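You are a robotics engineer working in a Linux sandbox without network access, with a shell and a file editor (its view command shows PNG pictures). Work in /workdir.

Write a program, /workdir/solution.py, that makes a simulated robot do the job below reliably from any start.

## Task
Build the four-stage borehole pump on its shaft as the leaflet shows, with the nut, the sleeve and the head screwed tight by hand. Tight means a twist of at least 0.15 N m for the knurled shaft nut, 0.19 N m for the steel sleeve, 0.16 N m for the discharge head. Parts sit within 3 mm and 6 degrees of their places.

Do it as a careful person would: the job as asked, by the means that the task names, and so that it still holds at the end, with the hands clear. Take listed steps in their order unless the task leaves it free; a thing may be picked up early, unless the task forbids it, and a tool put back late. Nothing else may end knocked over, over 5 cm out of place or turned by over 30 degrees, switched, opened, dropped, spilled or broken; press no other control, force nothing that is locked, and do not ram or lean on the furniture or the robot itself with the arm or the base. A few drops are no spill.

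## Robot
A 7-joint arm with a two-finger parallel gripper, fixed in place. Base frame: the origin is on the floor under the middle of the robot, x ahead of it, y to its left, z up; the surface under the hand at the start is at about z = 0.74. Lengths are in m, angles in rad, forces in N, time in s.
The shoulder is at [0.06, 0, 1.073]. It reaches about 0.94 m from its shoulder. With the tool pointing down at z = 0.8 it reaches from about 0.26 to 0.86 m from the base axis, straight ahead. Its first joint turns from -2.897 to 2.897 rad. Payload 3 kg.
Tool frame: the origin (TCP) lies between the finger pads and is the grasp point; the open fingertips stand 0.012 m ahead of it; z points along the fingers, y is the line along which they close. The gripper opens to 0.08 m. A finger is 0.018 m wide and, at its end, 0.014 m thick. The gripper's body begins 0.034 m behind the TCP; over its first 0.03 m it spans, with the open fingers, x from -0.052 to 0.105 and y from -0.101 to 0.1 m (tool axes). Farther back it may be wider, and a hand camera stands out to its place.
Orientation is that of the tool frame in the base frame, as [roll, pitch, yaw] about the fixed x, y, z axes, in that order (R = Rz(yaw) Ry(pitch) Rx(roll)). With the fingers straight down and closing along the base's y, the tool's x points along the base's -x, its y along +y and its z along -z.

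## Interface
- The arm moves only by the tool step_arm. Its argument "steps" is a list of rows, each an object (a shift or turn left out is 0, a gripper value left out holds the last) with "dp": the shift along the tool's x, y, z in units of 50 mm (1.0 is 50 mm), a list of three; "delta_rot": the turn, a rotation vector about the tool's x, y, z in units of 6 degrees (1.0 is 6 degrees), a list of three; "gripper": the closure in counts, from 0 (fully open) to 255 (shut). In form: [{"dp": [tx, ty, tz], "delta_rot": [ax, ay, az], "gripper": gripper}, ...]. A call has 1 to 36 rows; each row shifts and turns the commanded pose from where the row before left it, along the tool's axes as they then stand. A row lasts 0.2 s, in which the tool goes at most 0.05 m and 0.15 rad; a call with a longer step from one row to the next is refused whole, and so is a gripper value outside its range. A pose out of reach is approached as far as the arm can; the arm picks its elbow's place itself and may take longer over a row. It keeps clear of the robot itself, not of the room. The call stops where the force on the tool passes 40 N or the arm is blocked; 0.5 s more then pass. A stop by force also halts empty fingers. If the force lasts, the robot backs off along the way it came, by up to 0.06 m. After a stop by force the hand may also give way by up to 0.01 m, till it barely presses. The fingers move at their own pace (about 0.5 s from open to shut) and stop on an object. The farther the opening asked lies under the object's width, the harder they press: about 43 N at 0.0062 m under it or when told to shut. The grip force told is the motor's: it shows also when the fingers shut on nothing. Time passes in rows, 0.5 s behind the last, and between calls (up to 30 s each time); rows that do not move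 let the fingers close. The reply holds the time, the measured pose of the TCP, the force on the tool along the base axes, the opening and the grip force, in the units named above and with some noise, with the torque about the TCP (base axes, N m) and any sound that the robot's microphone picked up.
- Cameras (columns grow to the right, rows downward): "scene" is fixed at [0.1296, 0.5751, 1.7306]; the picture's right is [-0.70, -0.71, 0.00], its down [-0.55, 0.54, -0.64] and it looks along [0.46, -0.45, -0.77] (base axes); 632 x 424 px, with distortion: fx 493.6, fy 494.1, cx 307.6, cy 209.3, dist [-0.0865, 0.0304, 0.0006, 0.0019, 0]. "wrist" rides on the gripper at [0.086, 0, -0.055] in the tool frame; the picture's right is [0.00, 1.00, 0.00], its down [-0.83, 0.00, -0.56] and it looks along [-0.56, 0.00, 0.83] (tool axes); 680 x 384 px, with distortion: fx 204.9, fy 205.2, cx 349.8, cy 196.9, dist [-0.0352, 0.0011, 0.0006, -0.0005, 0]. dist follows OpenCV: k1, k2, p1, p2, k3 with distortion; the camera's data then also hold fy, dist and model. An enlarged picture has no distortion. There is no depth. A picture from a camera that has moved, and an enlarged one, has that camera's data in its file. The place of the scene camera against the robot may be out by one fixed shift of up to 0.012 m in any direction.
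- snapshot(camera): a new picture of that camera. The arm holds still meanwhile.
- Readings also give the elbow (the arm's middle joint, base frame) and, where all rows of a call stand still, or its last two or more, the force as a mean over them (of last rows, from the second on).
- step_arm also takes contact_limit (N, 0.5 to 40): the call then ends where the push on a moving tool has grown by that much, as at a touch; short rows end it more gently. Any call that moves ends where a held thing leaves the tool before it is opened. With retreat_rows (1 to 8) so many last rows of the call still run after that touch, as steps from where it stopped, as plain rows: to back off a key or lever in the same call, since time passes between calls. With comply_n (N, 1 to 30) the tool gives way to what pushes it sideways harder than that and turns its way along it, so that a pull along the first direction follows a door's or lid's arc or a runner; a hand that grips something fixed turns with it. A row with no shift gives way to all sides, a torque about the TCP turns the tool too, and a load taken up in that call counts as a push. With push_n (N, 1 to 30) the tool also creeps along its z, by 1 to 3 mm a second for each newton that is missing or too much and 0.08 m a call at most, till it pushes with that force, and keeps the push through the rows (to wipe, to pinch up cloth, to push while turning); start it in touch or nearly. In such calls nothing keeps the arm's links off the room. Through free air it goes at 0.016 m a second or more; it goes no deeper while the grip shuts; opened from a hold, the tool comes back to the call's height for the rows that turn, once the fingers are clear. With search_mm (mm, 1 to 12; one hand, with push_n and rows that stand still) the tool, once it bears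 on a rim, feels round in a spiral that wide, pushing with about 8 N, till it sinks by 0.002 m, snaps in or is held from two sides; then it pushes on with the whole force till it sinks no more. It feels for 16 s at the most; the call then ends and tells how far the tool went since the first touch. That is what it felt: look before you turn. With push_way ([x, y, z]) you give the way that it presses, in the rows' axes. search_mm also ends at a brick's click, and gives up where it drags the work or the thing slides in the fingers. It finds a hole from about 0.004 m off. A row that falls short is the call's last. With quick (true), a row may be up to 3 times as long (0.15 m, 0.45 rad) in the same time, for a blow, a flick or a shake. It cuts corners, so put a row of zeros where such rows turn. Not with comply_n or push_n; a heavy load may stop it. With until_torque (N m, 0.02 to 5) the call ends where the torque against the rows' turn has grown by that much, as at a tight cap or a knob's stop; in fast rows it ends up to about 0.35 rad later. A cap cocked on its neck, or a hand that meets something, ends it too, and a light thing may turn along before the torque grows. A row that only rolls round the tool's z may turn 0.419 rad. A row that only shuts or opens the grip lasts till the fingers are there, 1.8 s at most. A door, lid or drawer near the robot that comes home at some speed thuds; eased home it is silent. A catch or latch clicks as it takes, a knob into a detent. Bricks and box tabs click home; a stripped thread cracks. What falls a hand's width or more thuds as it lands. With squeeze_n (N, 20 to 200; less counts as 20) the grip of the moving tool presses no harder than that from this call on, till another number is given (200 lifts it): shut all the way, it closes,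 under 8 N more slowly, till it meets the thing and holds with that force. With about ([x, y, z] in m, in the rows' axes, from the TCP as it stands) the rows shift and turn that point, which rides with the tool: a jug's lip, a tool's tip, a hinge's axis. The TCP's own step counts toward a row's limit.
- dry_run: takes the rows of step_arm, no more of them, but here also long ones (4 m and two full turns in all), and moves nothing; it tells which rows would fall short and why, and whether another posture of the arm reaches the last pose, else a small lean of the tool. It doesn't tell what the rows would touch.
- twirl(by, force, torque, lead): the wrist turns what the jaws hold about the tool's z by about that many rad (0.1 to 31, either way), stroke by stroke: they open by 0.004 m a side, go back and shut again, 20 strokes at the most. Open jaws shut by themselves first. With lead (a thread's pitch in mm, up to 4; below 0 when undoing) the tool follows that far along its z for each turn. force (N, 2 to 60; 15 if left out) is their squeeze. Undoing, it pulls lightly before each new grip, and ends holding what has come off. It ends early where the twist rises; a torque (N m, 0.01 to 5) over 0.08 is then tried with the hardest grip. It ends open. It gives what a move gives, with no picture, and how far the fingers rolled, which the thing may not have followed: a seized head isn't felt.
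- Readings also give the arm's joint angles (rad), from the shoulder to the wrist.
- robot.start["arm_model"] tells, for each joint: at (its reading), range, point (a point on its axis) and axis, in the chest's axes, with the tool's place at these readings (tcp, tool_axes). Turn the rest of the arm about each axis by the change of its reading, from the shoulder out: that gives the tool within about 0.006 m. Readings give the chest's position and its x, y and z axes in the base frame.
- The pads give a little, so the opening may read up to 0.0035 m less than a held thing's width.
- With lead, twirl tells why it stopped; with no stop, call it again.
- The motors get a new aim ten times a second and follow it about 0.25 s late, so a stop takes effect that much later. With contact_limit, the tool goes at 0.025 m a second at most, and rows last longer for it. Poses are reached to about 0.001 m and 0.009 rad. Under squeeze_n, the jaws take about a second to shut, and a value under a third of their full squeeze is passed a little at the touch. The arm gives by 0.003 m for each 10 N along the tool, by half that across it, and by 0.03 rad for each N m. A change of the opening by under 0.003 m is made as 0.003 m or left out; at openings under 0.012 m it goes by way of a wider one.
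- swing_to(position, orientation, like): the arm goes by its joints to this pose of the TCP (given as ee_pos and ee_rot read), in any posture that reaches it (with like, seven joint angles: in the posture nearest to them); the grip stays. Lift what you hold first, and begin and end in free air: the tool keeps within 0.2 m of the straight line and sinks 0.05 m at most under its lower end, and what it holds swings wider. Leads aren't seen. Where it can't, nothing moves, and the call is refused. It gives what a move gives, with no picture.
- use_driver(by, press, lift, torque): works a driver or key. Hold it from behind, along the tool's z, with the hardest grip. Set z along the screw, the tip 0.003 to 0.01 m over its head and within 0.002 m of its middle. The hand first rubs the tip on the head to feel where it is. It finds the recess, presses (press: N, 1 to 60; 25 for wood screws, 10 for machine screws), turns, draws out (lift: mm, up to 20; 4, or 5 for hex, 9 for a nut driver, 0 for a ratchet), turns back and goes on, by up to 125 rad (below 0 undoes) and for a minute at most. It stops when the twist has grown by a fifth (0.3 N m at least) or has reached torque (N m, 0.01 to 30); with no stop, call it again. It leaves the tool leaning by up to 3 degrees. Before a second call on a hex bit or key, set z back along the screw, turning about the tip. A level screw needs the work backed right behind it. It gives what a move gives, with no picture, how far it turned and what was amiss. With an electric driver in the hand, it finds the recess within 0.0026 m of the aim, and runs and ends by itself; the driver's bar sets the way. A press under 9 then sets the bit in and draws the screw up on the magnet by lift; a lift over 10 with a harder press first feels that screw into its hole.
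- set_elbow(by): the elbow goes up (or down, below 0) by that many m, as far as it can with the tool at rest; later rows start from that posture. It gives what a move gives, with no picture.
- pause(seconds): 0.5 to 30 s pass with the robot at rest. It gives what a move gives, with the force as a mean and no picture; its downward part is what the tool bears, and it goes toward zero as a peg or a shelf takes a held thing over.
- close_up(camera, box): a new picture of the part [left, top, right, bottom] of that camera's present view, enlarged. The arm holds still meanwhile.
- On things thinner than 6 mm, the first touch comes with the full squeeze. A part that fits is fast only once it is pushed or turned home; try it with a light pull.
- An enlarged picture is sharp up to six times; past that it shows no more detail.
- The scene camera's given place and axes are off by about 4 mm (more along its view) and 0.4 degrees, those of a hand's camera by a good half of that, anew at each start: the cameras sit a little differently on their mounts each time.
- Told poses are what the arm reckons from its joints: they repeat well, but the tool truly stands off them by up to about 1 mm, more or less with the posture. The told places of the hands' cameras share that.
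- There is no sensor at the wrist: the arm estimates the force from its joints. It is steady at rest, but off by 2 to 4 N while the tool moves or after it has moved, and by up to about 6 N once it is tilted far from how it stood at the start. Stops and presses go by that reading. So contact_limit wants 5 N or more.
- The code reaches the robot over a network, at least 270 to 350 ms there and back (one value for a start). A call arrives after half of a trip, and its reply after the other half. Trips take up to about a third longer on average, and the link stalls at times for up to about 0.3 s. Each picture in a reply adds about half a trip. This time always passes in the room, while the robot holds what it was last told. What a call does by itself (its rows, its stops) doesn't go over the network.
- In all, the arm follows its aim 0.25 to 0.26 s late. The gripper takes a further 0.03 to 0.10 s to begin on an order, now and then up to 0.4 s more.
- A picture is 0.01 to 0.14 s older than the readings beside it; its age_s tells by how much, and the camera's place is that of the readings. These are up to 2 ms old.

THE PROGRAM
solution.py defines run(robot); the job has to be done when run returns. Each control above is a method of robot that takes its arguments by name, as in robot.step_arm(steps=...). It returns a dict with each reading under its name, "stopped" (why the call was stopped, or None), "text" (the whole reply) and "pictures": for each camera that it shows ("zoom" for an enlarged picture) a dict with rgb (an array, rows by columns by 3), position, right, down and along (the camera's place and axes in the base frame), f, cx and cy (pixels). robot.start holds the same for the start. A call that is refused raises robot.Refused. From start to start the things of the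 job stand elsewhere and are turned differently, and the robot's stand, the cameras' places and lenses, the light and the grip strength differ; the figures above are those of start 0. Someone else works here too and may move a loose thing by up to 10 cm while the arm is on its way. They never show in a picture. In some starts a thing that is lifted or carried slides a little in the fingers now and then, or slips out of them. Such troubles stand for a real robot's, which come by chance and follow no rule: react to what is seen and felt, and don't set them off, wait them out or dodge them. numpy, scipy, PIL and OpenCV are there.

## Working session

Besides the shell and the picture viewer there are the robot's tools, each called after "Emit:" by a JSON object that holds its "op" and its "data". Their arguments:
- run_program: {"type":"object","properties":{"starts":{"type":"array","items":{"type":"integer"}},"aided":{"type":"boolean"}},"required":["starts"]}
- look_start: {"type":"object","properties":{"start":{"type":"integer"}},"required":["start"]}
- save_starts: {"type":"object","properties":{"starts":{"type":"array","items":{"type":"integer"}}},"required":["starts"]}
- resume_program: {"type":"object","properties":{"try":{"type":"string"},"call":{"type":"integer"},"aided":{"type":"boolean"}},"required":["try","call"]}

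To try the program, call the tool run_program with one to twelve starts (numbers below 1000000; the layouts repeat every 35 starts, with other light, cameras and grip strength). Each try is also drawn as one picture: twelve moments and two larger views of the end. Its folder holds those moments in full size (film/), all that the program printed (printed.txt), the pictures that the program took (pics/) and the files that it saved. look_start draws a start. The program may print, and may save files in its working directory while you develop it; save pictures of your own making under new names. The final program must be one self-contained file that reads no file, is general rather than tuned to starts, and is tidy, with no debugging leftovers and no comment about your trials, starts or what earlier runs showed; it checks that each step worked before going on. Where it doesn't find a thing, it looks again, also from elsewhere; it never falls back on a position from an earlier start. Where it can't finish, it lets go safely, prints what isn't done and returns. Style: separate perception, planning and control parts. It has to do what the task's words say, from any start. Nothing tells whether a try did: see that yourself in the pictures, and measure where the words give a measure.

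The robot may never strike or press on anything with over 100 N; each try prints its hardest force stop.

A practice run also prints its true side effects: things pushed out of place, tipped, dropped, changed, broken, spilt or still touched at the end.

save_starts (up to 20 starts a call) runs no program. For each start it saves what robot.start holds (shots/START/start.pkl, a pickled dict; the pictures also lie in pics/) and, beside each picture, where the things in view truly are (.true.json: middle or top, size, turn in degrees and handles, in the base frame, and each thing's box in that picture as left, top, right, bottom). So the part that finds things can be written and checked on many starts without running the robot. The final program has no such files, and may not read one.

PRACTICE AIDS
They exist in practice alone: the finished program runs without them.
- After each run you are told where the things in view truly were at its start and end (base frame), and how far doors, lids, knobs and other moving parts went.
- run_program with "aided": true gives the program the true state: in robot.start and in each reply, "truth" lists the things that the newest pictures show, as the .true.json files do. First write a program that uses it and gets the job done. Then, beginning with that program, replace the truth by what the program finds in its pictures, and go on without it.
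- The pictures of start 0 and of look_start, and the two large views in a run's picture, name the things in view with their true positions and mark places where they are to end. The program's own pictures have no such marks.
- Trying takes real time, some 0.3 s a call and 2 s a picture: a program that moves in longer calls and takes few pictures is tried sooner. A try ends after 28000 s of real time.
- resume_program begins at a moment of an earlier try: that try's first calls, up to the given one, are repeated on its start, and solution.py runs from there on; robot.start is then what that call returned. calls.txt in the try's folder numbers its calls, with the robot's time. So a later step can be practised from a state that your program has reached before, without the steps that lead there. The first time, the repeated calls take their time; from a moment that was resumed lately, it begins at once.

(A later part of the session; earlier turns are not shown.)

```bash
cd /workdir; sed -n 860,1300p solution.py
```

```text
def locate_resting(view, kind, point, lean, reach):
    """The pose of a part that rests near a point at this lean, whichever way it points."""
    shape = kind.shape
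    yaws = [0] if lean in (0, 180) else np.arange(0, 180 if kind.even else 360, 10) * DEG
    poses = [resting_at(shape, point, yaw, lean * DEG) for yaw in yaws]
    if len(poses) > 1:
        poses = best_shifts(view, shape, poses, square_grid(reach, 5 / view.scale_at(point)), 4.0)[:4]
        reach = 0.003
    return max((locate_near(view, Thing(kind, pose), reach) for pose in poses), key=lambda fit: fit[1])


def recognise(view, believed, kinds, reach):
    """What is really near a thing's believed place: a part of one of these kinds, standing or
    tipped over. None if nothing fits."""
    def judged(kind, pose, quality):
        thing = Thing(kind, pose)
        if thing.upright and kind.top_mark:
            quality = min(quality, fit_quality([view], kind.top_mark, pose) + 0.1)
        return thing, quality - 0.06 * (not thing.on_end)

    def at_rest(kind, lean):
        ray = believed.centre - view.pose.p
        middle = resting_at(kind.shape, believed.centre, 0, lean * DEG).apply(UP * kind.shape.height / 2)
        point = view.pose.p + ray * (middle[2] - view.pose.p[2]) / ray[2]
        return judged(kind, *locate_resting(view, kind, point, lean, reach))

    fits = [judged(believed.kind, *locate_near(view, believed, reach))]
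    for on_end, kind in itertools.product((True, False), kinds):
        fits += [at_rest(kind, lean) for lean in kind.rests
                 if (lean % 180 == 0) == on_end and not (kind.even and lean == 180)]
        if max(quality for _, quality in fits) > SURE_FIT:
            break
    thing, quality = max(fits, key=lambda fit: fit[1])
    return thing if quality > GOOD_FIT else None


def locate_in_hand(view, tool, thing):
    """The pose of a held thing, which may have slid between the pads, and the fit's quality.
    It is taken to have pivoted too only where that fits clearly better."""
    shape, local = thing.kind.shape, tool.inverse() @ thing.pose
    shifts = square_grid(0.012, 0.0007)[:, [0, 2, 1]] @ tool.R.T

    def fit(guesses, play):
        spread = [0.002, 0.0007, 0.002, 0.004, play, 0.04 * thing.kind.hexagon]
        pose, _ = refine(view, shape, guesses, spread, tool.R, tool.p)
        sight = unit(pose.apply(shape.height * UP) - view.pose.p)
        depths = [pose.shifted(depth * sight) for depth in np.arange(-4, 5) * MM]
        return refine(view, shape, depths, spread, tool.R, tool.p, widths=(2,))

    slid = fit([thing.pose] + best_shifts(view, shape, [thing.pose], shifts, 3.0), 0.01)
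    poses = [tool @ Pose(np.zeros(3), rot([0, a, 0])) @ local for a in np.arange(-24, 25, 4) * DEG]
    pivoted = fit(best_shifts(view, shape, poses, shifts, 3.0)[:3], 0.03)
    return pivoted if pivoted[1] > slid[1] + 0.05 else (steadied(view, tool, thing, slid[0]), slid[1])


def steadied(view, tool, thing, pose):
    """One picture tells a thing's distance poorly, the more so the smaller it is. This moves a
    held thing's fitted pose along the line of sight, towards where its weight would take it."""
    shape = thing.kind.shape
    sight, across = unit(pose.apply(shape.height * UP) - view.pose.p), unit(np.cross(tool.R[:, 1], UP))
    miss = np.clip(((pose @ thing.pose.inverse()).apply(tool.p) - tool.p) @ across, -0.005, 0.005)
    slant = sight @ across
    return pose.shifted(-sight * miss * slant / (slant ** 2 + (shape.radius / 0.03) ** 2))


def locate_on_pump(view, kind, axis, slack, lowest, highest):
    """The pose of a part within `slack` of the pump's axis, its foot between two heights, and
    the quality of the fit. With slack, it is taken to hang askew where that fits clearly better."""
    shape = kind.shape
    heights = np.arange(0, highest - lowest, 0.0007)[:, None] * UP
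    shifts = (heights[:, None] + square_grid(slack, 0.001)).reshape(-1, 3)

    def fit(poses, lean):
        sideways = max(slack / 2, 0.0003)
        pose, quality = refine(view, shape, best_shifts(view, shape, poses, shifts, 2.0)[:2],
                               [sideways, sideways, 0.002, lean, lean, 0.05 if kind.hexagon else 0])
        return pose, quality * (pose.p[2] > lowest)

    foot = axis.at_height(lowest)
    straight = fit(turned(foot, np.arange(0, 60 if kind is HEAD else 1, 6) * DEG), 0.02)
    if not slack or straight[1] > SURE_FIT:
        return straight
    askew = fit([Pose(foot.p, rot(9 * DEG * level(way))) for way in np.arange(0, 360, 45) * DEG], 0.1)
    return askew if askew[1] > straight[1] + 0.04 and lean_of(askew[0].R) > 5 * DEG else straight


# ======================================================================================
# Planning: reach, clearance, grasps, free places
# ======================================================================================

DOWN = np.diag([-1.0, 1.0, -1.0])
ROLL_RANGE = (-1.75, 3.3)
UPPER_ARM, FOREARM, WRIST_OFFSET, FLANGE, LINK_RADIUS = 0.3266, 0.3928, 0.088, 0.2072, 0.053
FOREARM_KINK, WRIST_REACH = 0.212, 0.714
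TRAVEL_Z = 1.0
LEAST_ROOM = 0.003
ROW_SHIFT, ROW_TURN = 0.042, 0.135


def tool_pose(bearing, radius, z, tilt_x=0.0, tilt_y=0.0, roll=0.0):
    """A tool pose in the arm's own terms: its place about the shoulder's vertical, its tilt
    about the outward and the sideways axis, and its roll (0: camera towards the robot)."""
    return Pose(np.array([*(SHOULDER + radius * level(bearing))[:2], z]),
                rot_z(bearing) @ rot([tilt_x, tilt_y, 0]) @ rot_z(roll) @ DOWN)


def arm_terms(pose):
    """The inverse of tool_pose."""
    bearing = heading(pose.p - SHOULDER)
    R = rot_z(-bearing) @ pose.R @ DOWN
    tilt = unit(np.cross(UP, R[:, 2])) * lean_of(R)
    middle = np.mean(ROLL_RANGE)
    roll = middle + wrap(heading((rot(-tilt) @ R)[:, 0]) - middle)
    return np.array([bearing, gap(pose.p, SHOULDER), pose.p[2], tilt[0], tilt[1], roll])


def path_along(corners, pace):
    """Poses, one a row, that ease the tool along a chain of arm terms."""
    fine = np.vstack([np.linspace(a, b, 8, endpoint=False) for a, b in zip(corners, corners[1:])] + [corners[-1]])
    steps = steps_between([tool_pose(*terms) for terms in fine])
    rows = np.cumsum([0] + [max(np.linalg.norm(s.p) / ROW_SHIFT, np.linalg.norm(rotvec(s.R)) / ROW_TURN, 1e-9)
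                            for s in steps]) / pace
    count = 1 if rows[-1] < 0.25 else int(rows[-1]) + 3
    speeds = np.minimum(np.minimum(np.arange(count) + 1, count - np.arange(count)), 3)
    return [tool_pose(*(np.interp(row, rows, column) for column in fine.T))
            for row in rows[-1] * np.cumsum(speeds) / speeds.sum()]


def steps_between(poses):
    return [a.inverse() @ b for a, b in zip(poses, poses[1:])]


def tool_over(point, z, roll=0.0):
    """The tool pointing down over a point, or as near to that as the arm reaches."""
    return tool_pose(heading(point - SHOULDER), np.clip(gap(point, SHOULDER), 0.32, 0.75), z, roll=roll)


def posture(tool):
    """The arm with its elbow up: the wrist, the axis on which it bends, the forearm's direction,
    and the sine of the angle by which the tool is bent back over the forearm."""
    along = tool.R[:, 2]
    flange = tool.p - FLANGE * along
    wrist = flange - WRIST_OFFSET * level(heading(flange - SHOULDER))
    for _ in range(4):
        span, side = np.linalg.norm(wrist - SHOULDER), level(heading(wrist - SHOULDER) + np.pi / 2)
        dip = np.arccos(min((span ** 2 + FOREARM ** 2 - UPPER_ARM ** 2) / (2 * span * FOREARM), 1))
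        forearm = rot((dip + FOREARM_KINK) * side) @ (wrist - SHOULDER) / span
        bend = np.cross(forearm, along)
        hinge = unit(bend * (1 if bend @ side > -abs(along @ side) else -1) + 0.1 * side)
        wrist = flange + WRIST_OFFSET * unit(np.cross(hinge, along))
    return wrist, hinge, forearm, -bend @ side


def within_reach(pose):
    _, radius, _, _, _, roll = arm_terms(pose)
    wrist, _, _, bent_back = posture(pose)
    return (np.linalg.norm(wrist - SHOULDER) < WRIST_REACH and bent_back < 0.3 and ROLL_RANGE[0] < roll < ROLL_RANGE[1]
            and min(radius, gap(pose.p - FLANGE * pose.R[:, 2], SHOULDER)) > 0.25)


def box_points(low, high):
    """Points on the faces of a box, about a centimetre apart."""
    axes = [np.linspace(a, b, int((b - a) / 0.012) + 2) for a, b in zip(low, high)]
    grid = np.stack(np.meshgrid(*axes), axis=-1).reshape(-1, 3)
    return grid[(np.isclose(grid, low) | np.isclose(grid, high)).any(axis=1)]


PALM_POINTS = np.vstack([
    box_points([-0.027, -0.102, -0.055], [0.027, 0.102, -0.034]),
    box_points([-0.032, -0.102, -0.105], [0.032, 0.102, -0.06])[::2],
    box_points([0.07, -0.018, -0.085], [0.107, 0.018, -0.046]),
    box_points([0.035, -0.006, -0.11], [0.07, 0.006, -0.075]),
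    box_points([-0.053, -0.03, -0.085], [-0.03, 0.03, -0.046])])
WRIST_POINTS = np.vstack([prism(Pose(-z * UP), 0.068, 0, sides=12) for z in (0.13, 0.17, 0.21, 0.25, 0.29)])
BODY_POINTS = np.vstack([PALM_POINTS, WRIST_POINTS])


def finger_points(opening):
    section = [(0, 0.012), (0.007, 0.012), (0.014, 0.012), (0.015, 0.003), (0.017, -0.006),
               (0.023, -0.014), (0.028, -0.023), (0, 0), (0, -0.01)]
    return np.array([[x, side * (opening / 2 + y), z]
                     for y, z in section for x in (-0.009, 0, 0.009) for side in (-1, 1)])


def forearm_points(tool):
    """Middles of balls of LINK_RADIUS that cover the wrist's joints and the forearm, which
    passes the wrist on its left."""
    wrist, hinge, forearm, _ = posture(tool)
    balls = np.array([(-0.04, 0), (0, -0.003), (0, 0.04), (0, 0.085), (0.05, 0.08), (0.1, 0.07), (0.15, 0.055),
                      (0.2, 0.035), (0.21, -0.005), (0.26, 0)])
    return wrist + balls @ [-forearm, hinge]


def distance_to_cylinder(points, pose, radius, height):
    x, y, z = ((points - pose.p) @ pose.R).T
    out, beyond = np.hypot(x, y) - radius, np.maximum(z - height, -z)
    return (np.hypot(np.maximum(out, 0), np.maximum(beyond, 0)) + np.minimum(np.maximum(out, beyond), 0)).min()


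def distance_to_thing(points, thing):
    return distance_to_cylinder(points, thing.pose, thing.kind.shape.radius, thing.kind.shape.height)


def clearance(bench, points, but=None):
    """The least distance from these points to the stand, the leaflet and the loose parts."""
    x, y, z = bench.stand.inverse().apply(points).T
    distances = [np.max([np.abs(x) - 0.055, np.abs(y) - 0.055, z - 0.011], axis=0).min(),
                 distance_to_cylinder(points, bench.stand, 0.036, 0.017),
                 distance_to_cylinder(points, bench.stand, 0.029, bench.stack_top - TABLE_Z),
                 distance_to_cylinder(points, bench.stand, 0.005, SHAFT_TOP - TABLE_Z)]
    if bench.leaflet:
        x, y, z = bench.leaflet.inverse().apply(points).T
        face = (z * LEAFLET_DEPTH - x * LEAFLET_HEIGHT) / np.hypot(LEAFLET_DEPTH, LEAFLET_HEIGHT)
        distances.append(np.max([face, np.abs(y) - LEAFLET_HALF_WIDTH, z - LEAFLET_HEIGHT], axis=0).min() - 0.008)
    middle = points.mean(axis=0)
    return min(distances + [distance_to_thing(points, t) for t in bench.things
                            if t is not but and gap(t.centre, middle) < 0.35])


def too_low_by(tool, opening=0.0):
    """How far the tool has to rise for fingertips, palm and wrist to keep clear of the bench."""
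    lowest = min((points @ tool.R[2]).min() - margin for points, margin in (
        (finger_points(opening), 0.002), (PALM_POINTS, 0.005), (WRIST_POINTS, 0.028)))
    return max(TABLE_Z - tool.p[2] - lowest, 0.0)


def arm_room(bench, tool):
    """The room that the wrist and the forearm have with the tool at this pose."""
    points = forearm_points(tool)
    return min(clearance(bench, points), points[:, 2].min() - TABLE_Z) - LINK_RADIUS


def hand_room(bench, tool, opening, thing):
    """The room that the hand has at this pose, about a thing; 0 where it would touch."""
    body, fingers = tool.apply(BODY_POINTS), tool.apply(finger_points(opening))
    near_thing = min(distance_to_cylinder(body, thing.pose @ Pose(z0 * MM * UP), max(r0, r1) * MM, (z1 - z0) * MM)
                     for z0, z1, r0, r1, _ in thing.kind.shape.bodies)
    if too_low_by(tool, opening) > 1e-6 or near_thing < 0.0025:
        return 0.0
    return clearance(bench, np.vstack([body, fingers]), but=thing)


def grasp_room(bench, tool, opening, thing, cautious):
    """The room that hand and arm have at a grasp and on the way to it. To be `cautious` is to
    allow for an elbow that does not stand quite where it is expected."""
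    allowance = (0.005 + 0.02 * lean_of(DOWN @ tool.R)) * cautious
    return min(min(hand_room(bench, pose, opening, thing), arm_room(bench, pose) - allowance)
               for pose in (tool, backed_off(tool)))


def backed_off(tool):
    """Where the tool comes from on its way to a grasp, and goes to after it."""
    return tool.shifted(0.03 * UP - 0.025 * tool.R[:, 2])


def skyline(bench, points, margin):
    """The height of what may stand under these points, or within `margin` of that."""
    heights = np.full(len(points), TABLE_Z + 2 * HEAD_SHAPE.radius)
    towers = [(bench.stand.p, max(bench.stack_top, SHAFT_TOP))] + [
        (t.centre, t.outline()[:, 2].max()) for t in bench.things if t.kind is SLEEVE]
    for middle, top in towers:
        over = np.linalg.norm((points - middle)[:, :2], axis=1) < SLEEVE_SHAPE.radius + margin
        heights = np.maximum(heights, top * over)
    if bench.leaflet:
        x, y, _ = bench.leaflet.inverse().apply(points).T
        face = TABLE_Z + LEAFLET_HEIGHT * np.minimum((x + margin) / LEAFLET_DEPTH, 1)
        heights = np.maximum(heights, face * (np.abs(y) < LEAFLET_HALF_WIDTH + margin))
    return heights


def passing_height(bench, tool, load):
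    """The least height of the tool at which hand, load and forearm pass over everything."""
    hand = np.vstack([BODY_POINTS, finger_points(0.08)] + ([load.outline()] if load else []))
    return tool.p[2] + 0.011 + max((skyline(bench, points, size + 0.03) + size - points[:, 2]).max()
                                   for points, size in ((tool.apply(hand), 0), (forearm_points(tool), LINK_RADIUS)))


def plan_crossing(bench, start, goal, load, height=None):
    """Poses that lead across the bench, from over one set of arm terms to over another: at the
    height given, else high with an empty hand and no higher than need be with a load."""
    terms = np.linspace(start, goal, len(path_along([start, goal], 0.5)) + 1)
    if height:
        heights = np.full(len(terms), height)
    else:
        heights = np.array([passing_height(bench, tool_pose(*t).at_height(0.9), load) for t in terms])
        heights = np.maximum(maximum_filter1d(heights, 3), 0 if load else TRAVEL_Z)
    heights[[0, -1]] = np.maximum(heights[[0, -1]], [start[2], goal[2]])
    terms[:, 2] = np.minimum(np.maximum.accumulate(heights), np.maximum.accumulate(heights[::-1])[::-1])
    return [tool_pose(*t) for t in terms]


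def awkwardness(tool, roll):
    """How much the wrist has to do for a pose: rolling, and tilting, above all inwards."""
    _, _, _, tilt_x, tilt_y, needed = arm_terms(tool)
    return (0.1 * abs(needed - roll) + 0.4 * max(abs(needed - 0.6) - 1.8, 0)
            + 0.5 * np.hypot(tilt_x, tilt_y) + 0.6 * max(tilt_y, 0))


def ways_to_rest(load, either_end):
    """How a held thing can be put on the bench, the best way first: the cost, which grows with
    the lean that it will be left at, and the tool's pose for a place at the origin."""
    kind, axis, ways = load.kind, load.pose.R[:, 2], []
    for rest in kind.rests:
        left_at = min(rest, 180 - rest) if either_end else rest
        most = kind.rights_itself if left_at == 0 else kind.settles
        for slack, side in itertools.product(range(-most, most + 1, 5), (1, -1)):
            pitch = wrap(side * (rest + slack) * DEG - np.arctan2(-axis[0], -axis[2]))
            if abs(pitch) > 100 * DEG or not 0 <= rest + slack <= 180:
                continue
            R = DOWN @ rot([0, pitch, 0])
            part = load.moved(Pose(np.zeros(3), R))
            tool = Pose(-part.centre, R).at_height(TABLE_Z + kind.shape.depth_below(part.pose.R) - part.pose.p[2])
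            fall = too_low_by(tool)
            if fall < min(0.012, 0.0005 * (kind.rights_itself + 2)):
                cost = 0.06 * left_at + 1.2 * abs(slack) / max(most, 5) + 0.5 * abs(pitch) + 100 * fall
                ways.append((cost, tool.shifted(fall * UP)))
    return sorted(ways, key=lambda way: way[0])


@dataclass
class Grasp:
    """A way to take a thing. Unless it is `straight`, it serves to turn or move the thing."""
    tool: Pose
    width: float
    opening: float
    straight: bool
    cost: float


def between_pads(load):
    """A load as the closing fingers leave it: its axis midway between them."""
    axis = load.pose.R[:, 2]
    nearest = load.pose.p - axis * (load.pose.p @ axis)
    return load.moved(Pose(-nearest * [0, 1, 0]))


def straight_grasps(thing):
    """Tool poses that take an upright thing along its axis; a hexagon by its flats."""
    turns = np.arange(0, 360, 60 if thing.kind.hexagon else 15)
    return [thing.pose @ Pose(thing.kind.grip_height * UP, rot_z(turn * DEG) @ DOWN) for turn in turns]


def slanted_grasps(thing, either_end):
    """Tool poses that take a thing across its axis, each with the cost of what it leads to."""
    kind, axis = thing.kind, thing.pose.R[:, 2]
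    frame = Pose(thing.pose.p, rot_z(heading(axis)) @ rot([0, lean_of(thing.pose.R), 0]))
    on_end, far = abs(axis[2]) > 0.95, gap(thing.centre, SHOULDER) > 0.8
    heights = [kind.grip_height] if thing.upright else np.array(kind.waists) * MM
    spins = [0] if on_end else [0, -20, 20, -40, 40]
    for height, pitch, spin in itertools.product(heights, range(-180, 180, 5), spins):
        lever = 15 * abs(height - kind.shape.height / 2) * (kind is SLEEVE)
        for half_turn in (0,) if on_end else (0, 180):
            tool = frame @ Pose(height * UP, rot_z((spin + half_turn) * DEG) @ DOWN @ rot([0, pitch * DEG, 0]))
            lift = too_low_by(tool, 2 * kind.shape.radius + 0.018)
            off_pad = np.abs(lift * tool.R[2, ::2]) > ([0.003, 0.004] if thing.upright else [0.007, 0.0095])
            if tool.R[2, 2] > 0.01 or off_pad.any():
                continue
            tool = tool.shifted(lift * UP)
            for outcome, _ in ways_to_rest(thing.moved(tool.inverse()), either_end)[:1]:
                cost = 2 + outcome + lever + 60 * lift + 1.5 * abs(tool.R[2, 1])
                for turn in range(0, 360, 5 if far else 15) if on_end else (0,):
                    grasp = Pose(frame.p, rot_z(turn * DEG)) @ Pose(-frame.p) @ tool
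                    yield grasp, cost
                    if far and on_end and abs(pitch) >= 25:
                        yield grasp.shifted(-0.006 * level(heading(grasp.R[:, 2]))), cost + 1


def plan_grasps(bench, thing, roll, either_end, tight_ones=True):
    """Yields the grasps that lie within reach with hand and arm clear, the best first."""
    kind = thing.kind
    width = kind.width if thing.upright else 2 * kind.shape.radius

    def with_room(choices, straight, cautious):
        found = []
        for tool, cost in sorted(((t, c + awkwardness(t, roll)) for t, c in choices), key=lambda c: c[1]):
            if len(found) == 12:
                break
            if not (within_reach(tool) and within_reach(tool.at_height(TRAVEL_Z))):
                continue
            for margin in (0.018, 0.010):
                room = grasp_room(bench, tool, width + margin, thing, cautious)
                if room > LEAST_ROOM:
                    cramped = 120 * max(0.016 - room, 0) + 40 * (0.018 - margin)
                    found.append(Grasp(tool, width, width + margin, straight, cost + cramped))
                    break
        return sorted(found, key=lambda grasp: grasp.cost)

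    for cautious in (True, False) if tight_ones else (True,):
        if thing.upright:
            yield from with_room([(tool, 0) for tool in straight_grasps(thing)], True, cautious)
        yield from with_room(slanted_grasps(thing, either_end), False, cautious)


def untried_first(grasps, blocked):
    """The same grasps, with those last that resemble a pose at which the hand was blocked."""
    alike = []
    for grasp in grasps:
        if any(grasp.tool.is_near(tool, 0.01, 25 * DEG) for tool in blocked):
            alike.append(grasp)
        else:
            yield grasp
    yield from alike


def follow_part(grasp, before, after):
    """The grasp's tool pose for a part whose pose has been measured anew. Only a straight grasp
    follows the part's turn about its own axis."""
    if grasp.straight:
        return after @ before.inverse() @ grasp.tool
    return Pose(after.p, rot(np.cross(before.R[:, 2], after.R[:, 2]))) @ Pose(-before.p) @ grasp.tool


def side_grasps(bench, thing, roll):
    """Tool poses that take a part low on the shaft from the side, with room for hand and arm,
    the best first."""
    point, rated = thing.pose.apply((thing.kind.shape.height - 0.003) * UP), []
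    for turn, pitch in itertools.product(range(0, 360, 15), range(-85, 90, 10)):
        tool = Pose(point, rot_z(turn * DEG) @ DOWN @ rot([0, pitch * DEG, 0]))
        if within_reach(tool) and within_reach(tool.at_height(TRAVEL_Z)):
            room = grasp_room(bench, tool, thing.kind.width + 0.022, thing, True)
            if room > LEAST_ROOM:
                rated.append((awkwardness(tool, roll) + 120 * max(0.008 - room, 0), tool))
    return [tool for _, tool in sorted(rated, key=lambda r: r[0])]


def can_grasp(bench, thing, tight_ones=True):
    return any(plan_grasps(bench, thing, 0.0, thing.kind.even, tight_ones))


def things_in_the_way(bench, thing):
    """The neighbours that keep the hand from the best grasp of a thing."""
    for grasp in plan_grasps(bench.with_only([thing]), thing, 0.0, thing.kind.even):
        return [other for other in bench.things if other is not thing and grasp_room(
            bench.with_only([other]), grasp.tool, grasp.opening, thing, False) < LEAST_ROOM + 0.005]
    return []


def free_places(bench, near):
    """Bare places on the bench that the pump does not hide, the roomiest and handiest first."""
```

```bash
cd /workdir; sed -n 1300,1720p solution.py
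```

```text
    """Bare places on the bench that the pump does not hide, the roomiest and handiest first."""
    away = heading(bench.stand.p - SHOULDER)
    places = np.array([tool_pose(away + a, r, TABLE_Z).p
                       for r in np.arange(0.42, 0.73, 0.025) for a in np.arange(-60, 61, 3) * DEG])
    rated = []
    for place, inside in zip(places, bench.edge_distance(places)):
        room = min(clearance(bench, place + np.outer([0.02, 0.1], UP)), inside - 0.03,
                   gap(place, bench.stand.p) - 0.1)
        behind, beside, _ = (place - bench.stand.p) @ rot_z(away)
        if room > 0.04 and (behind < 0 or abs(beside) > 0.17):
            far = max(gap(place, SHOULDER) - 0.56, 0)
            rated.append((gap(place, near) + 6 * max(0.13 - room, 0) + 3 * far, place))
    return [place for _, place in sorted(rated, key=lambda r: r[0])]


def plan_set_down(bench, load, either_end, near, roll):
    """Yields tool poses that put a held thing on a free place, as upright as it can be left."""
    places = free_places(bench, near)[:60]
    for _, resting in ways_to_rest(load, either_end)[:4]:
        for place in places:
            tools = [Pose(place * [1, 1, 0], rot_z(heading(place - SHOULDER) + turn)) @ resting
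                     for turn in np.arange(0, 360, 30) * DEG]
            outward = level(heading(place - SHOULDER))
            for tool in sorted(tools, key=lambda t: awkwardness(t, roll) + abs(t.R @ load.pose.R[:, 2] @ outward)):
                thing = load.moved(tool)
                if (within_reach(tool) and within_reach(tool.at_height(TRAVEL_Z))
                        and clearance(bench, thing.outline()) > 0.025
                        and min(clearance(bench, pose.apply(BODY_POINTS)) for pose in (tool, backed_off(tool))) > 0.02
                        and arm_room(bench, tool) > 0.03
                        and bench.edge_distance(tool.apply(-0.25 * UP[None]))[0] > 0):
                    yield tool


def plan_raking(bench, load, thing, roll):
    """Pairs of tool poses between which the free end of the held sleeve, hooked behind a thing,
    draws it towards the robot, the best pair first."""
    outline, hook, rated = thing.outline(), 0.007, []
    for swing, lean, spin, length in itertools.product(
            (0, -15, 15, -30, 30), (45, 50, 55, 60), (90, -90), (0.1, 0.07, 0.04)):
        frame = rot_z(heading(thing.centre - SHOULDER) + swing * DEG)
        way, slanted = frame[:, 0], frame @ rot([0, -lean * DEG, 0])
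        behind = ((outline - thing.centre) @ way).max() + hook * np.tan(lean * DEG) + 0.003
        lip = Pose(thing.centre + behind * way).at_height(outline[:, 2].max() - hook).p
        tool = Pose(np.zeros(3), slanted @ rot_z(spin * DEG) @ DOWN)
        axis = tool.R @ load.pose.R[:, 2]
        tool.p = lip + SLEEVE_SHAPE.radius * unit(UP - axis * axis[2]) - tool.R @ load.pose.p
        if not (within_reach(tool) and within_reach(tool.at_height(TRAVEL_Z))):
            continue
        moved = np.vstack([outline, *(prism(tool @ load.pose, SLEEVE_SHAPE.radius, z) for z in (0.04, 0.08, 0.12))])
        room = min(min(clearance(bench, moved - pull * way, but=thing),
                       grasp_room(bench, tool.shifted(-pull * way), SLEEVE.width, thing, True))
                   for pull in np.linspace(0, length, 4))
        if room > LEAST_ROOM:
            cost = awkwardness(tool, roll) - 20 * length * np.cos(swing * DEG) + 120 * max(0.012 - room, 0)
            rated.append((cost, tool, tool.shifted(-length * way)))
    return [(start, end) for _, start, end in sorted(rated, key=lambda r: r[0])]


def plan_mounting(axis, load, roll):
    """The pose of the part on the pump's axis for which the tool needs to roll least."""
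    step = 60 if load.kind is IMPELLER else 10
    poses = turned(axis, np.arange(0, 360, step) * DEG)
    wanted = np.clip(roll, -0.9, 2.4)
    return min(poses, key=lambda pose: abs(arm_terms(pose @ load.pose.inverse())[5] - wanted))


# ======================================================================================
# Control
# ======================================================================================

ROWS_PER_CALL = 36
GENTLE_SQUEEZE, FULL_SQUEEZE = 30, 200


def rows_through(poses):
    return [{"dp": (s.p / 0.05).tolist(), "delta_rot": (rotvec(s.R) / (6 * DEG)).tolist()}
            for s in steps_between(poses)]


def gripper_counts(opening):
    return int(round(np.clip(255 * (1 - opening / 0.08), 0, 255)))


class Arm:
    """Moves the tool, works the fingers and takes pictures with the wrist camera.
    `load` is the thing in the fingers, with its pose in the tool's frame."""

    def __init__(self, robot):
        self.robot = robot
        self.mount = np.zeros(6)
        self.load = None
        self._read(robot.start)
        self._lens = self.snapshot()
        self._lens_pose = self.pose

    def _ask(self, control, **arguments):
        try:
            return getattr(self.robot, control)(**arguments)
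        except self.robot.Refused as refusal:
            raise Trouble(f"the robot refused a call ({refusal})") from refusal

    def _read(self, reply):
        self.pose = Pose(np.array(reply["ee_pos"]), Rotation.from_euler("xyz", reply["ee_rot"]).as_matrix())
        self.opening, self.squeeze, self.stopped = reply["opening"], reply["finger_force"], reply["stopped"]
        self.joints = np.array(reply["joint angles"])
        self.terms = arm_terms(self.pose)
        self.terms[5] = wrap(self.terms[5] + self.joints[6]) - self.joints[6]
        if self.load and (self.opening < 0.004 or "left the tool" in (self.stopped or "")):
            raise Trouble(f"the {self.load.kind.name} slipped in the fingers")

    @property
    def roll(self):
        return self.terms[5]

    @property
    def easy_roll(self):
        """The roll nearest to the present one that is well within the wrist's range."""
        return np.clip(self.roll, -1.2, 2.4)

    def _path_through(self, poses, pace):
        corners = np.array([self.terms, *map(arm_terms, poses)])
        corners[:, 5] = np.unwrap(corners[:, 5])
        return path_along(corners, pace)

    def _follow(self, goal, pace=1.0, opening=None, via=(), **options):
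        rows = rows_through([self.pose] + self._path_through([*via, goal], pace))
        if opening is not None:
            rows[-min(len(rows), 6)]["gripper"] = gripper_counts(opening)
        for first in range(0, len(rows), ROWS_PER_CALL):
            self._read(self._ask("step_arm", steps=rows[first:first + ROWS_PER_CALL], **options))
            if self.stopped:
                break

    def is_at(self, goal, tolerance=0.006):
        return self.pose.is_near(goal, tolerance, 10 * tolerance)

    def move(self, goal, pace=1.0, opening=None, via=()):
        """Goes to a pose through free air."""
        self._follow(goal, pace, opening, via)
        if not self.stopped and not self.is_at(goal) and self.is_at(goal, 0.04):
            self._follow(goal, pace)
        if self.stopped or not self.is_at(goal):
            raise Trouble("the arm did not get where it was sent")

    def reaches(self, goals):
        """Whether the joints allow a way through these poses."""
        path = self._path_through(goals, 1.0)
        path = path[::-(len(path) // ROWS_PER_CALL + 1)][::-1]
        reply = self._ask("dry_run", steps=rows_through([self.pose] + path))
        return "would fall short" not in reply

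    def straighten(self):
        """Brings the elbow back where it has wandered to the side; tells whether it had."""
        wandered = abs(self.joints[2]) > 0.7
        if wandered:
            bearing, radius, z = self.terms[:3]
            self.move(tool_pose(bearing, np.clip(radius, 0.45, 0.68), max(z, 1.08), roll=self.easy_roll))
            self._read(self._ask("swing_to", position=self.pose.p.tolist(),
                                 orientation=Rotation.from_matrix(self.pose.R).as_euler("xyz").tolist(),
                                 like=[bearing, 0.1, 0, 2.0, 0, 1.0, -self.roll]))
        return wandered

    def raise_elbow(self):
        self._read(self._ask("set_elbow", by=0.3))

    def settle(self, goal, tolerance=0.0004):
        """Goes to a pose and corrects the small miss that friction in the joints leaves."""
        for _ in range(5):
            self._follow(goal, pace=0.5)
            if self.stopped or (gap(self.pose.p, goal.p) < tolerance and self.is_at(goal, 0.0012)):
                break

    def feel(self, goal, limit=10, pace=0.4):
        """Goes slowly towards a pose and stops at a touch; tells whether it got there."""
        self._follow(goal, pace, contact_limit=limit)
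        return self.is_at(goal, 0.0025)

    def meets_something(self, opening):
        """Closes the fingers gently to this opening; tells whether something stopped them."""
        self._read(self._ask("step_arm", steps=[{"gripper": gripper_counts(opening)}], squeeze_n=GENTLE_SQUEEZE))
        return self.squeeze > 8

    def grip(self, thing, width):
        """Shuts the fingers gently on a thing, and then hard on a heavy one; tells whether they
        hold something of this width."""
        self.load = None
        self._read(self._ask("step_arm", steps=[{"gripper": 255}], squeeze_n=GENTLE_SQUEEZE))
        if thing.kind.heavy or self.stopped:
            squeeze = FULL_SQUEEZE if thing.kind.heavy else GENTLE_SQUEEZE
            self._read(self._ask("step_arm", steps=[{"gripper": 255}] * 2, squeeze_n=squeeze))
        if -0.005 < self.opening - width < 0.003 and not self.stopped:
            self.load = between_pads(thing.moved(self.pose.inverse()))
        return self.load is not None

    def still_holds(self):
        """Lets the fingers come to rest, and forgets the load if they are empty."""
        load, self.load = self.load, None
        if load:
            self._read(self._ask("step_arm", steps=[{"gripper": 255}]))
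            self.load = load if self.opening > 0.004 else None
        return self.load is not None

    def release(self, margin=0.016):
        self.load = None
        self._read(self._ask("step_arm", steps=[{"gripper": gripper_counts(self.opening + margin)}]))

    def twirl(self, **options):
        """Turns what is between the fingers; tells whether the twist rose to the torque asked."""
        self._read(self._ask("twirl", **options))
        is_tight = "torque" in (self.stopped or "")
        if options["by"] > 0 and self.squeeze > 8:
            self.release()
        return is_tight

    def scene(self):
        return View(self._ask("snapshot", camera="scene")["pictures"]["scene"])

    def snapshot(self):
        picture = self._ask("snapshot", camera="wrist")["pictures"]["wrist"]
        return View(picture, self.mount, hand_screen(self.pose, self.opening))

    def close_up(self, point, radius):
        """An enlarged picture of what lies within `radius` of a point."""
        ball = self.pose.inverse().apply(point) + radius * np.vstack([np.eye(3), -np.eye(3)])
        pixels = self._lens.project(self._lens_pose.apply(ball))
        size = self._lens.size
        extent = size * np.clip((np.ptp(pixels, axis=0) / size).max(), 1 / 6, 1)
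        corner = np.clip(pixels.mean(axis=0) - extent / 2, 0, size - extent)
        box = [int(v) for v in (*corner, *(corner + extent))]
        picture = self._ask("close_up", camera="wrist", box=box)["pictures"]["zoom"]
        return View(picture, self.mount, hand_screen(self.pose, self.opening))


# ======================================================================================
# The job
# ======================================================================================

@dataclass(frozen=True)
class Step:
    """One step of the leaflet. Heights are those of the part's foot over the bench, in mm:
    where it belongs, where it meets what guides it, and from where on it may be let go.
    A screwed part has a `thread` of that length and counts as tight from `twist` N m on.
    A `loose` part only stands on the one below, and can be pushed aside or off. `slack` is how
    far off the pump's axis a part can come to lie, and `play` how far it may."""
    kind: Kind
    home: float
    gate: float
    caught: float
    thread: float = 0.0
    pitch: float = 0.0
    twist: float = 0.0
    loose: bool = False
    slack: float = 0.0
    play: float = 1.6

    @property
    def top(self):
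        return over_bench(self.home) + self.kind.shape.height

    def over_home(self, pose):
        return (pose.p[2] - over_bench(self.home)) / MM

    def is_placed(self, pose, axis):
        """Whether the part is home, or on its thread."""
        return (self.over_home(pose) < self.thread + 2.2 and lean_of(pose.R) < 4 * DEG
                and gap(pose.p, axis.p) < self.play * MM)


STAGES = [step for foot in (53, 75, 97, 119)
          for step in (Step(IMPELLER, foot + 1, 154, 147),
                       Step(BOWL, foot, max(foot + 24, 120), foot + 100, slack=4, play=2.2))]
BUSH_STEP = Step(BUSH, 142, 154, 148)
NUT_STEP = Step(NUT, 153.3, 166, 161.5, thread=5.7, pitch=1.0, twist=0.15)
SEAT_STEP = Step(SEAT, 140.7, 146, 144, loose=True, slack=5)
VALVE_STEP = Step(VALVE, 173, 180, 176, loose=True, slack=5, play=2.2)
SLEEVE_STEP = Step(SLEEVE, 45, 180, 53, thread=4.5, pitch=1.5, twist=0.19)
HEAD_STEP = Step(HEAD, 178.8, 188, 185.5, thread=4.5, pitch=1.5, twist=0.16)
STEPS = STAGES + [BUSH_STEP, NUT_STEP, SEAT_STEP, VALVE_STEP, SLEEVE_STEP, HEAD_STEP]

PALM_CLEAR_Z = SHAFT_TOP - 0.029
LOOK_ALIKES = (HEAD, VALVE, NUT)
CARRYING_PACE = 0.7
TRIES_PER_STEP = 12


def over_bench(millimetres):
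    return TABLE_Z + millimetres * MM


class Builder:
    def __init__(self, robot):
        self.arm = Arm(robot)
        self.bench = None
        self.axis = None
        self.surveys = 0
        self.tops = {}
        self.blocked = []
        self.done = 0
        self.to_undo = []
        self.unchecked = False

    # ---- getting about ----

    def crossing(self, goal, height=None):
        """The way across the bench to over a goal; none is needed for a goal straight above or below."""
        arm = self.arm
        if gap(goal.p, arm.pose.p) < 0.015 and np.linalg.norm(rotvec(goal.R @ arm.pose.R.T)) < 0.2:
            return []
        return plan_crossing(self.bench, arm.terms, arm_terms(goal), arm.load, height)

    def go(self, goal, height=None, opening=None, elbow_up=False):
        """Goes up, across and down to a pose."""
        arm, way = self.arm, self.crossing(goal, height)
        pace = CARRYING_PACE if arm.load else 1.0
        if way:
            if not arm.is_at(way[0]):
                arm.move(way[0], pace)
            arm.move(way[-1], pace, opening, via=way[1:-1])
        if elbow_up:
            arm.raise_elbow()
        if not way or not arm.is_at(goal, 0.004):
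            arm.move(goal, pace, opening)

    def look_from(self, viewpoint):
        """Takes the empty, open hand to a pose high over the bench."""
        self.go(viewpoint, opening=0.08)
        if self.arm.straighten():
            self.go(viewpoint)

    def first_in_reach(self, tools):
        """The index of the first of these poses that the arm can be brought to; None if none."""
        for index, tool in enumerate(itertools.islice(tools, 30)):
            if self.arm.reaches(self.crossing(backed_off(tool)) + [backed_off(tool), tool]):
                return index
        return None

    # ---- getting to know the bench ----

    def find_pump(self):
        """Finds the stand, measures its shaft and calibrates the wrist camera on it."""
        scene = self.arm.scene()
        for rough in self.stand_guesses(scene):
            self.go(tool_over(rough - 0.06 * unit(rough - SHOULDER), 1.08), 1.08, opening=0.08)
            wide = self.arm.snapshot()
            rough = find_stand(Patch(wide, rough, 0.3))
            if rough is None:
                continue
            stand, quality = locate_stand(self.arm.close_up(rough + 0.03 * UP, 0.1), rough)
            if quality > 0.5 and self.measure_shaft(stand):
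                self.bench.leaflet = find_leaflet([scene, wide], self.bench.stand)
                return
        raise Trouble("the pump stand was not found")

    def stand_guesses(self, scene):
        """Where to look for the stand: where the scene camera sees it, then all along the bench."""
        sight = scene.pose.R[:, 2]
        middle = scene.pose.p + sight * (TABLE_Z - scene.pose.p[2]) / sight[2]
        seen = find_stand(Patch(scene, middle, 0.45))
        if seen is not None:
            yield seen
        for turn in (0, 0.4, -0.4, 0.8, -0.8):
            yield tool_pose(heading(middle - SHOULDER) + turn, 0.58, TABLE_Z).p

    def measure_shaft(self, stand):
        overviews, tip_views = [], []
        for roll in np.array([-90, 0, 90, 180]) * DEG:
            self.go(tool_over(stand.p, SHAFT_TOP + 0.045, roll), SHAFT_TOP + 0.045)
            overviews.append(self.arm.close_up(stand.p + 0.03 * UP, 0.075))
            tip_views.append(self.arm.close_up(stand.at_height(SHAFT_TOP - 0.012).p, 0.018))
        stand, mount, quality = calibrate(overviews, tip_views, stand)
        axis, tip_quality = locate_shaft(tip_views, stand)
        if quality < SURE_FIT or tip_quality < 0.45:
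            return False
        self.arm.mount, self.axis, self.bench = mount, axis, Bench(stand, None)
        return True

    def survey(self, enough=lambda: False):
        """Looks over the bench from several places, other ones each time."""
        away = heading(self.bench.stand.p - SHOULDER)
        shift = (0, 0.17, -0.17, 0.55, -0.4)[self.surveys % 5]
        self.surveys += 1
        for turn, radius in ((0, 0.68), (0.42, 0.68), (0.5, 0.42), (0, 0.38), (-0.5, 0.42), (-0.42, 0.68)):
            self.look_from(tool_pose(away + turn + shift, radius, 1.06))
            self.bench.update(self.arm.snapshot())
            if enough():
                break

    # ---- finding a part ----

    def candidates(self, kind):
        things = [t for t in self.bench.things if t.kind is kind and gap(t.centre, SHOULDER) < 1.0]
        return sorted(things, key=lambda t: gap(t.centre, self.bench.stand.p))

    def sight(self, kind, first=None):
        """Finds a part of this kind and measures its pose from above."""
        for _ in range(5):
            if not self.candidates(kind):
                self.survey(enough=lambda: self.candidates(kind))
            things = self.candidates(kind)
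            if not things and kind in LOOK_ALIKES:
                things = [t for other in LOOK_ALIKES for t in self.candidates(other)]
            if not things:
                continue
            thing = first if first in things else next((t for t in things if can_grasp(self.bench, t)), things[0])
            thing = self.examine(thing)
            if thing and thing.kind is kind:
                return thing
        raise Trouble(f"no {kind.name} was found within reach")

    def examine(self, thing):
        """Looks closely at a thing and records what is really there."""
        far = gap(thing.centre, SHOULDER) > 0.74
        roll = np.clip(self.arm.roll, -0.6, 0.6) if far else self.arm.easy_roll
        self.look_from(tool_over(thing.centre, TRAVEL_Z, roll))
        found = self.identify(thing)
        if found is None:
            self.bench.forget(thing)
            self.bench.update(self.arm.snapshot())
            nearby = [t for t in self.candidates(thing.kind) if gap(t.centre, thing.centre) < 0.015]
            found = self.identify(nearby[0]) if nearby else None
            for unconfirmed in nearby:
```

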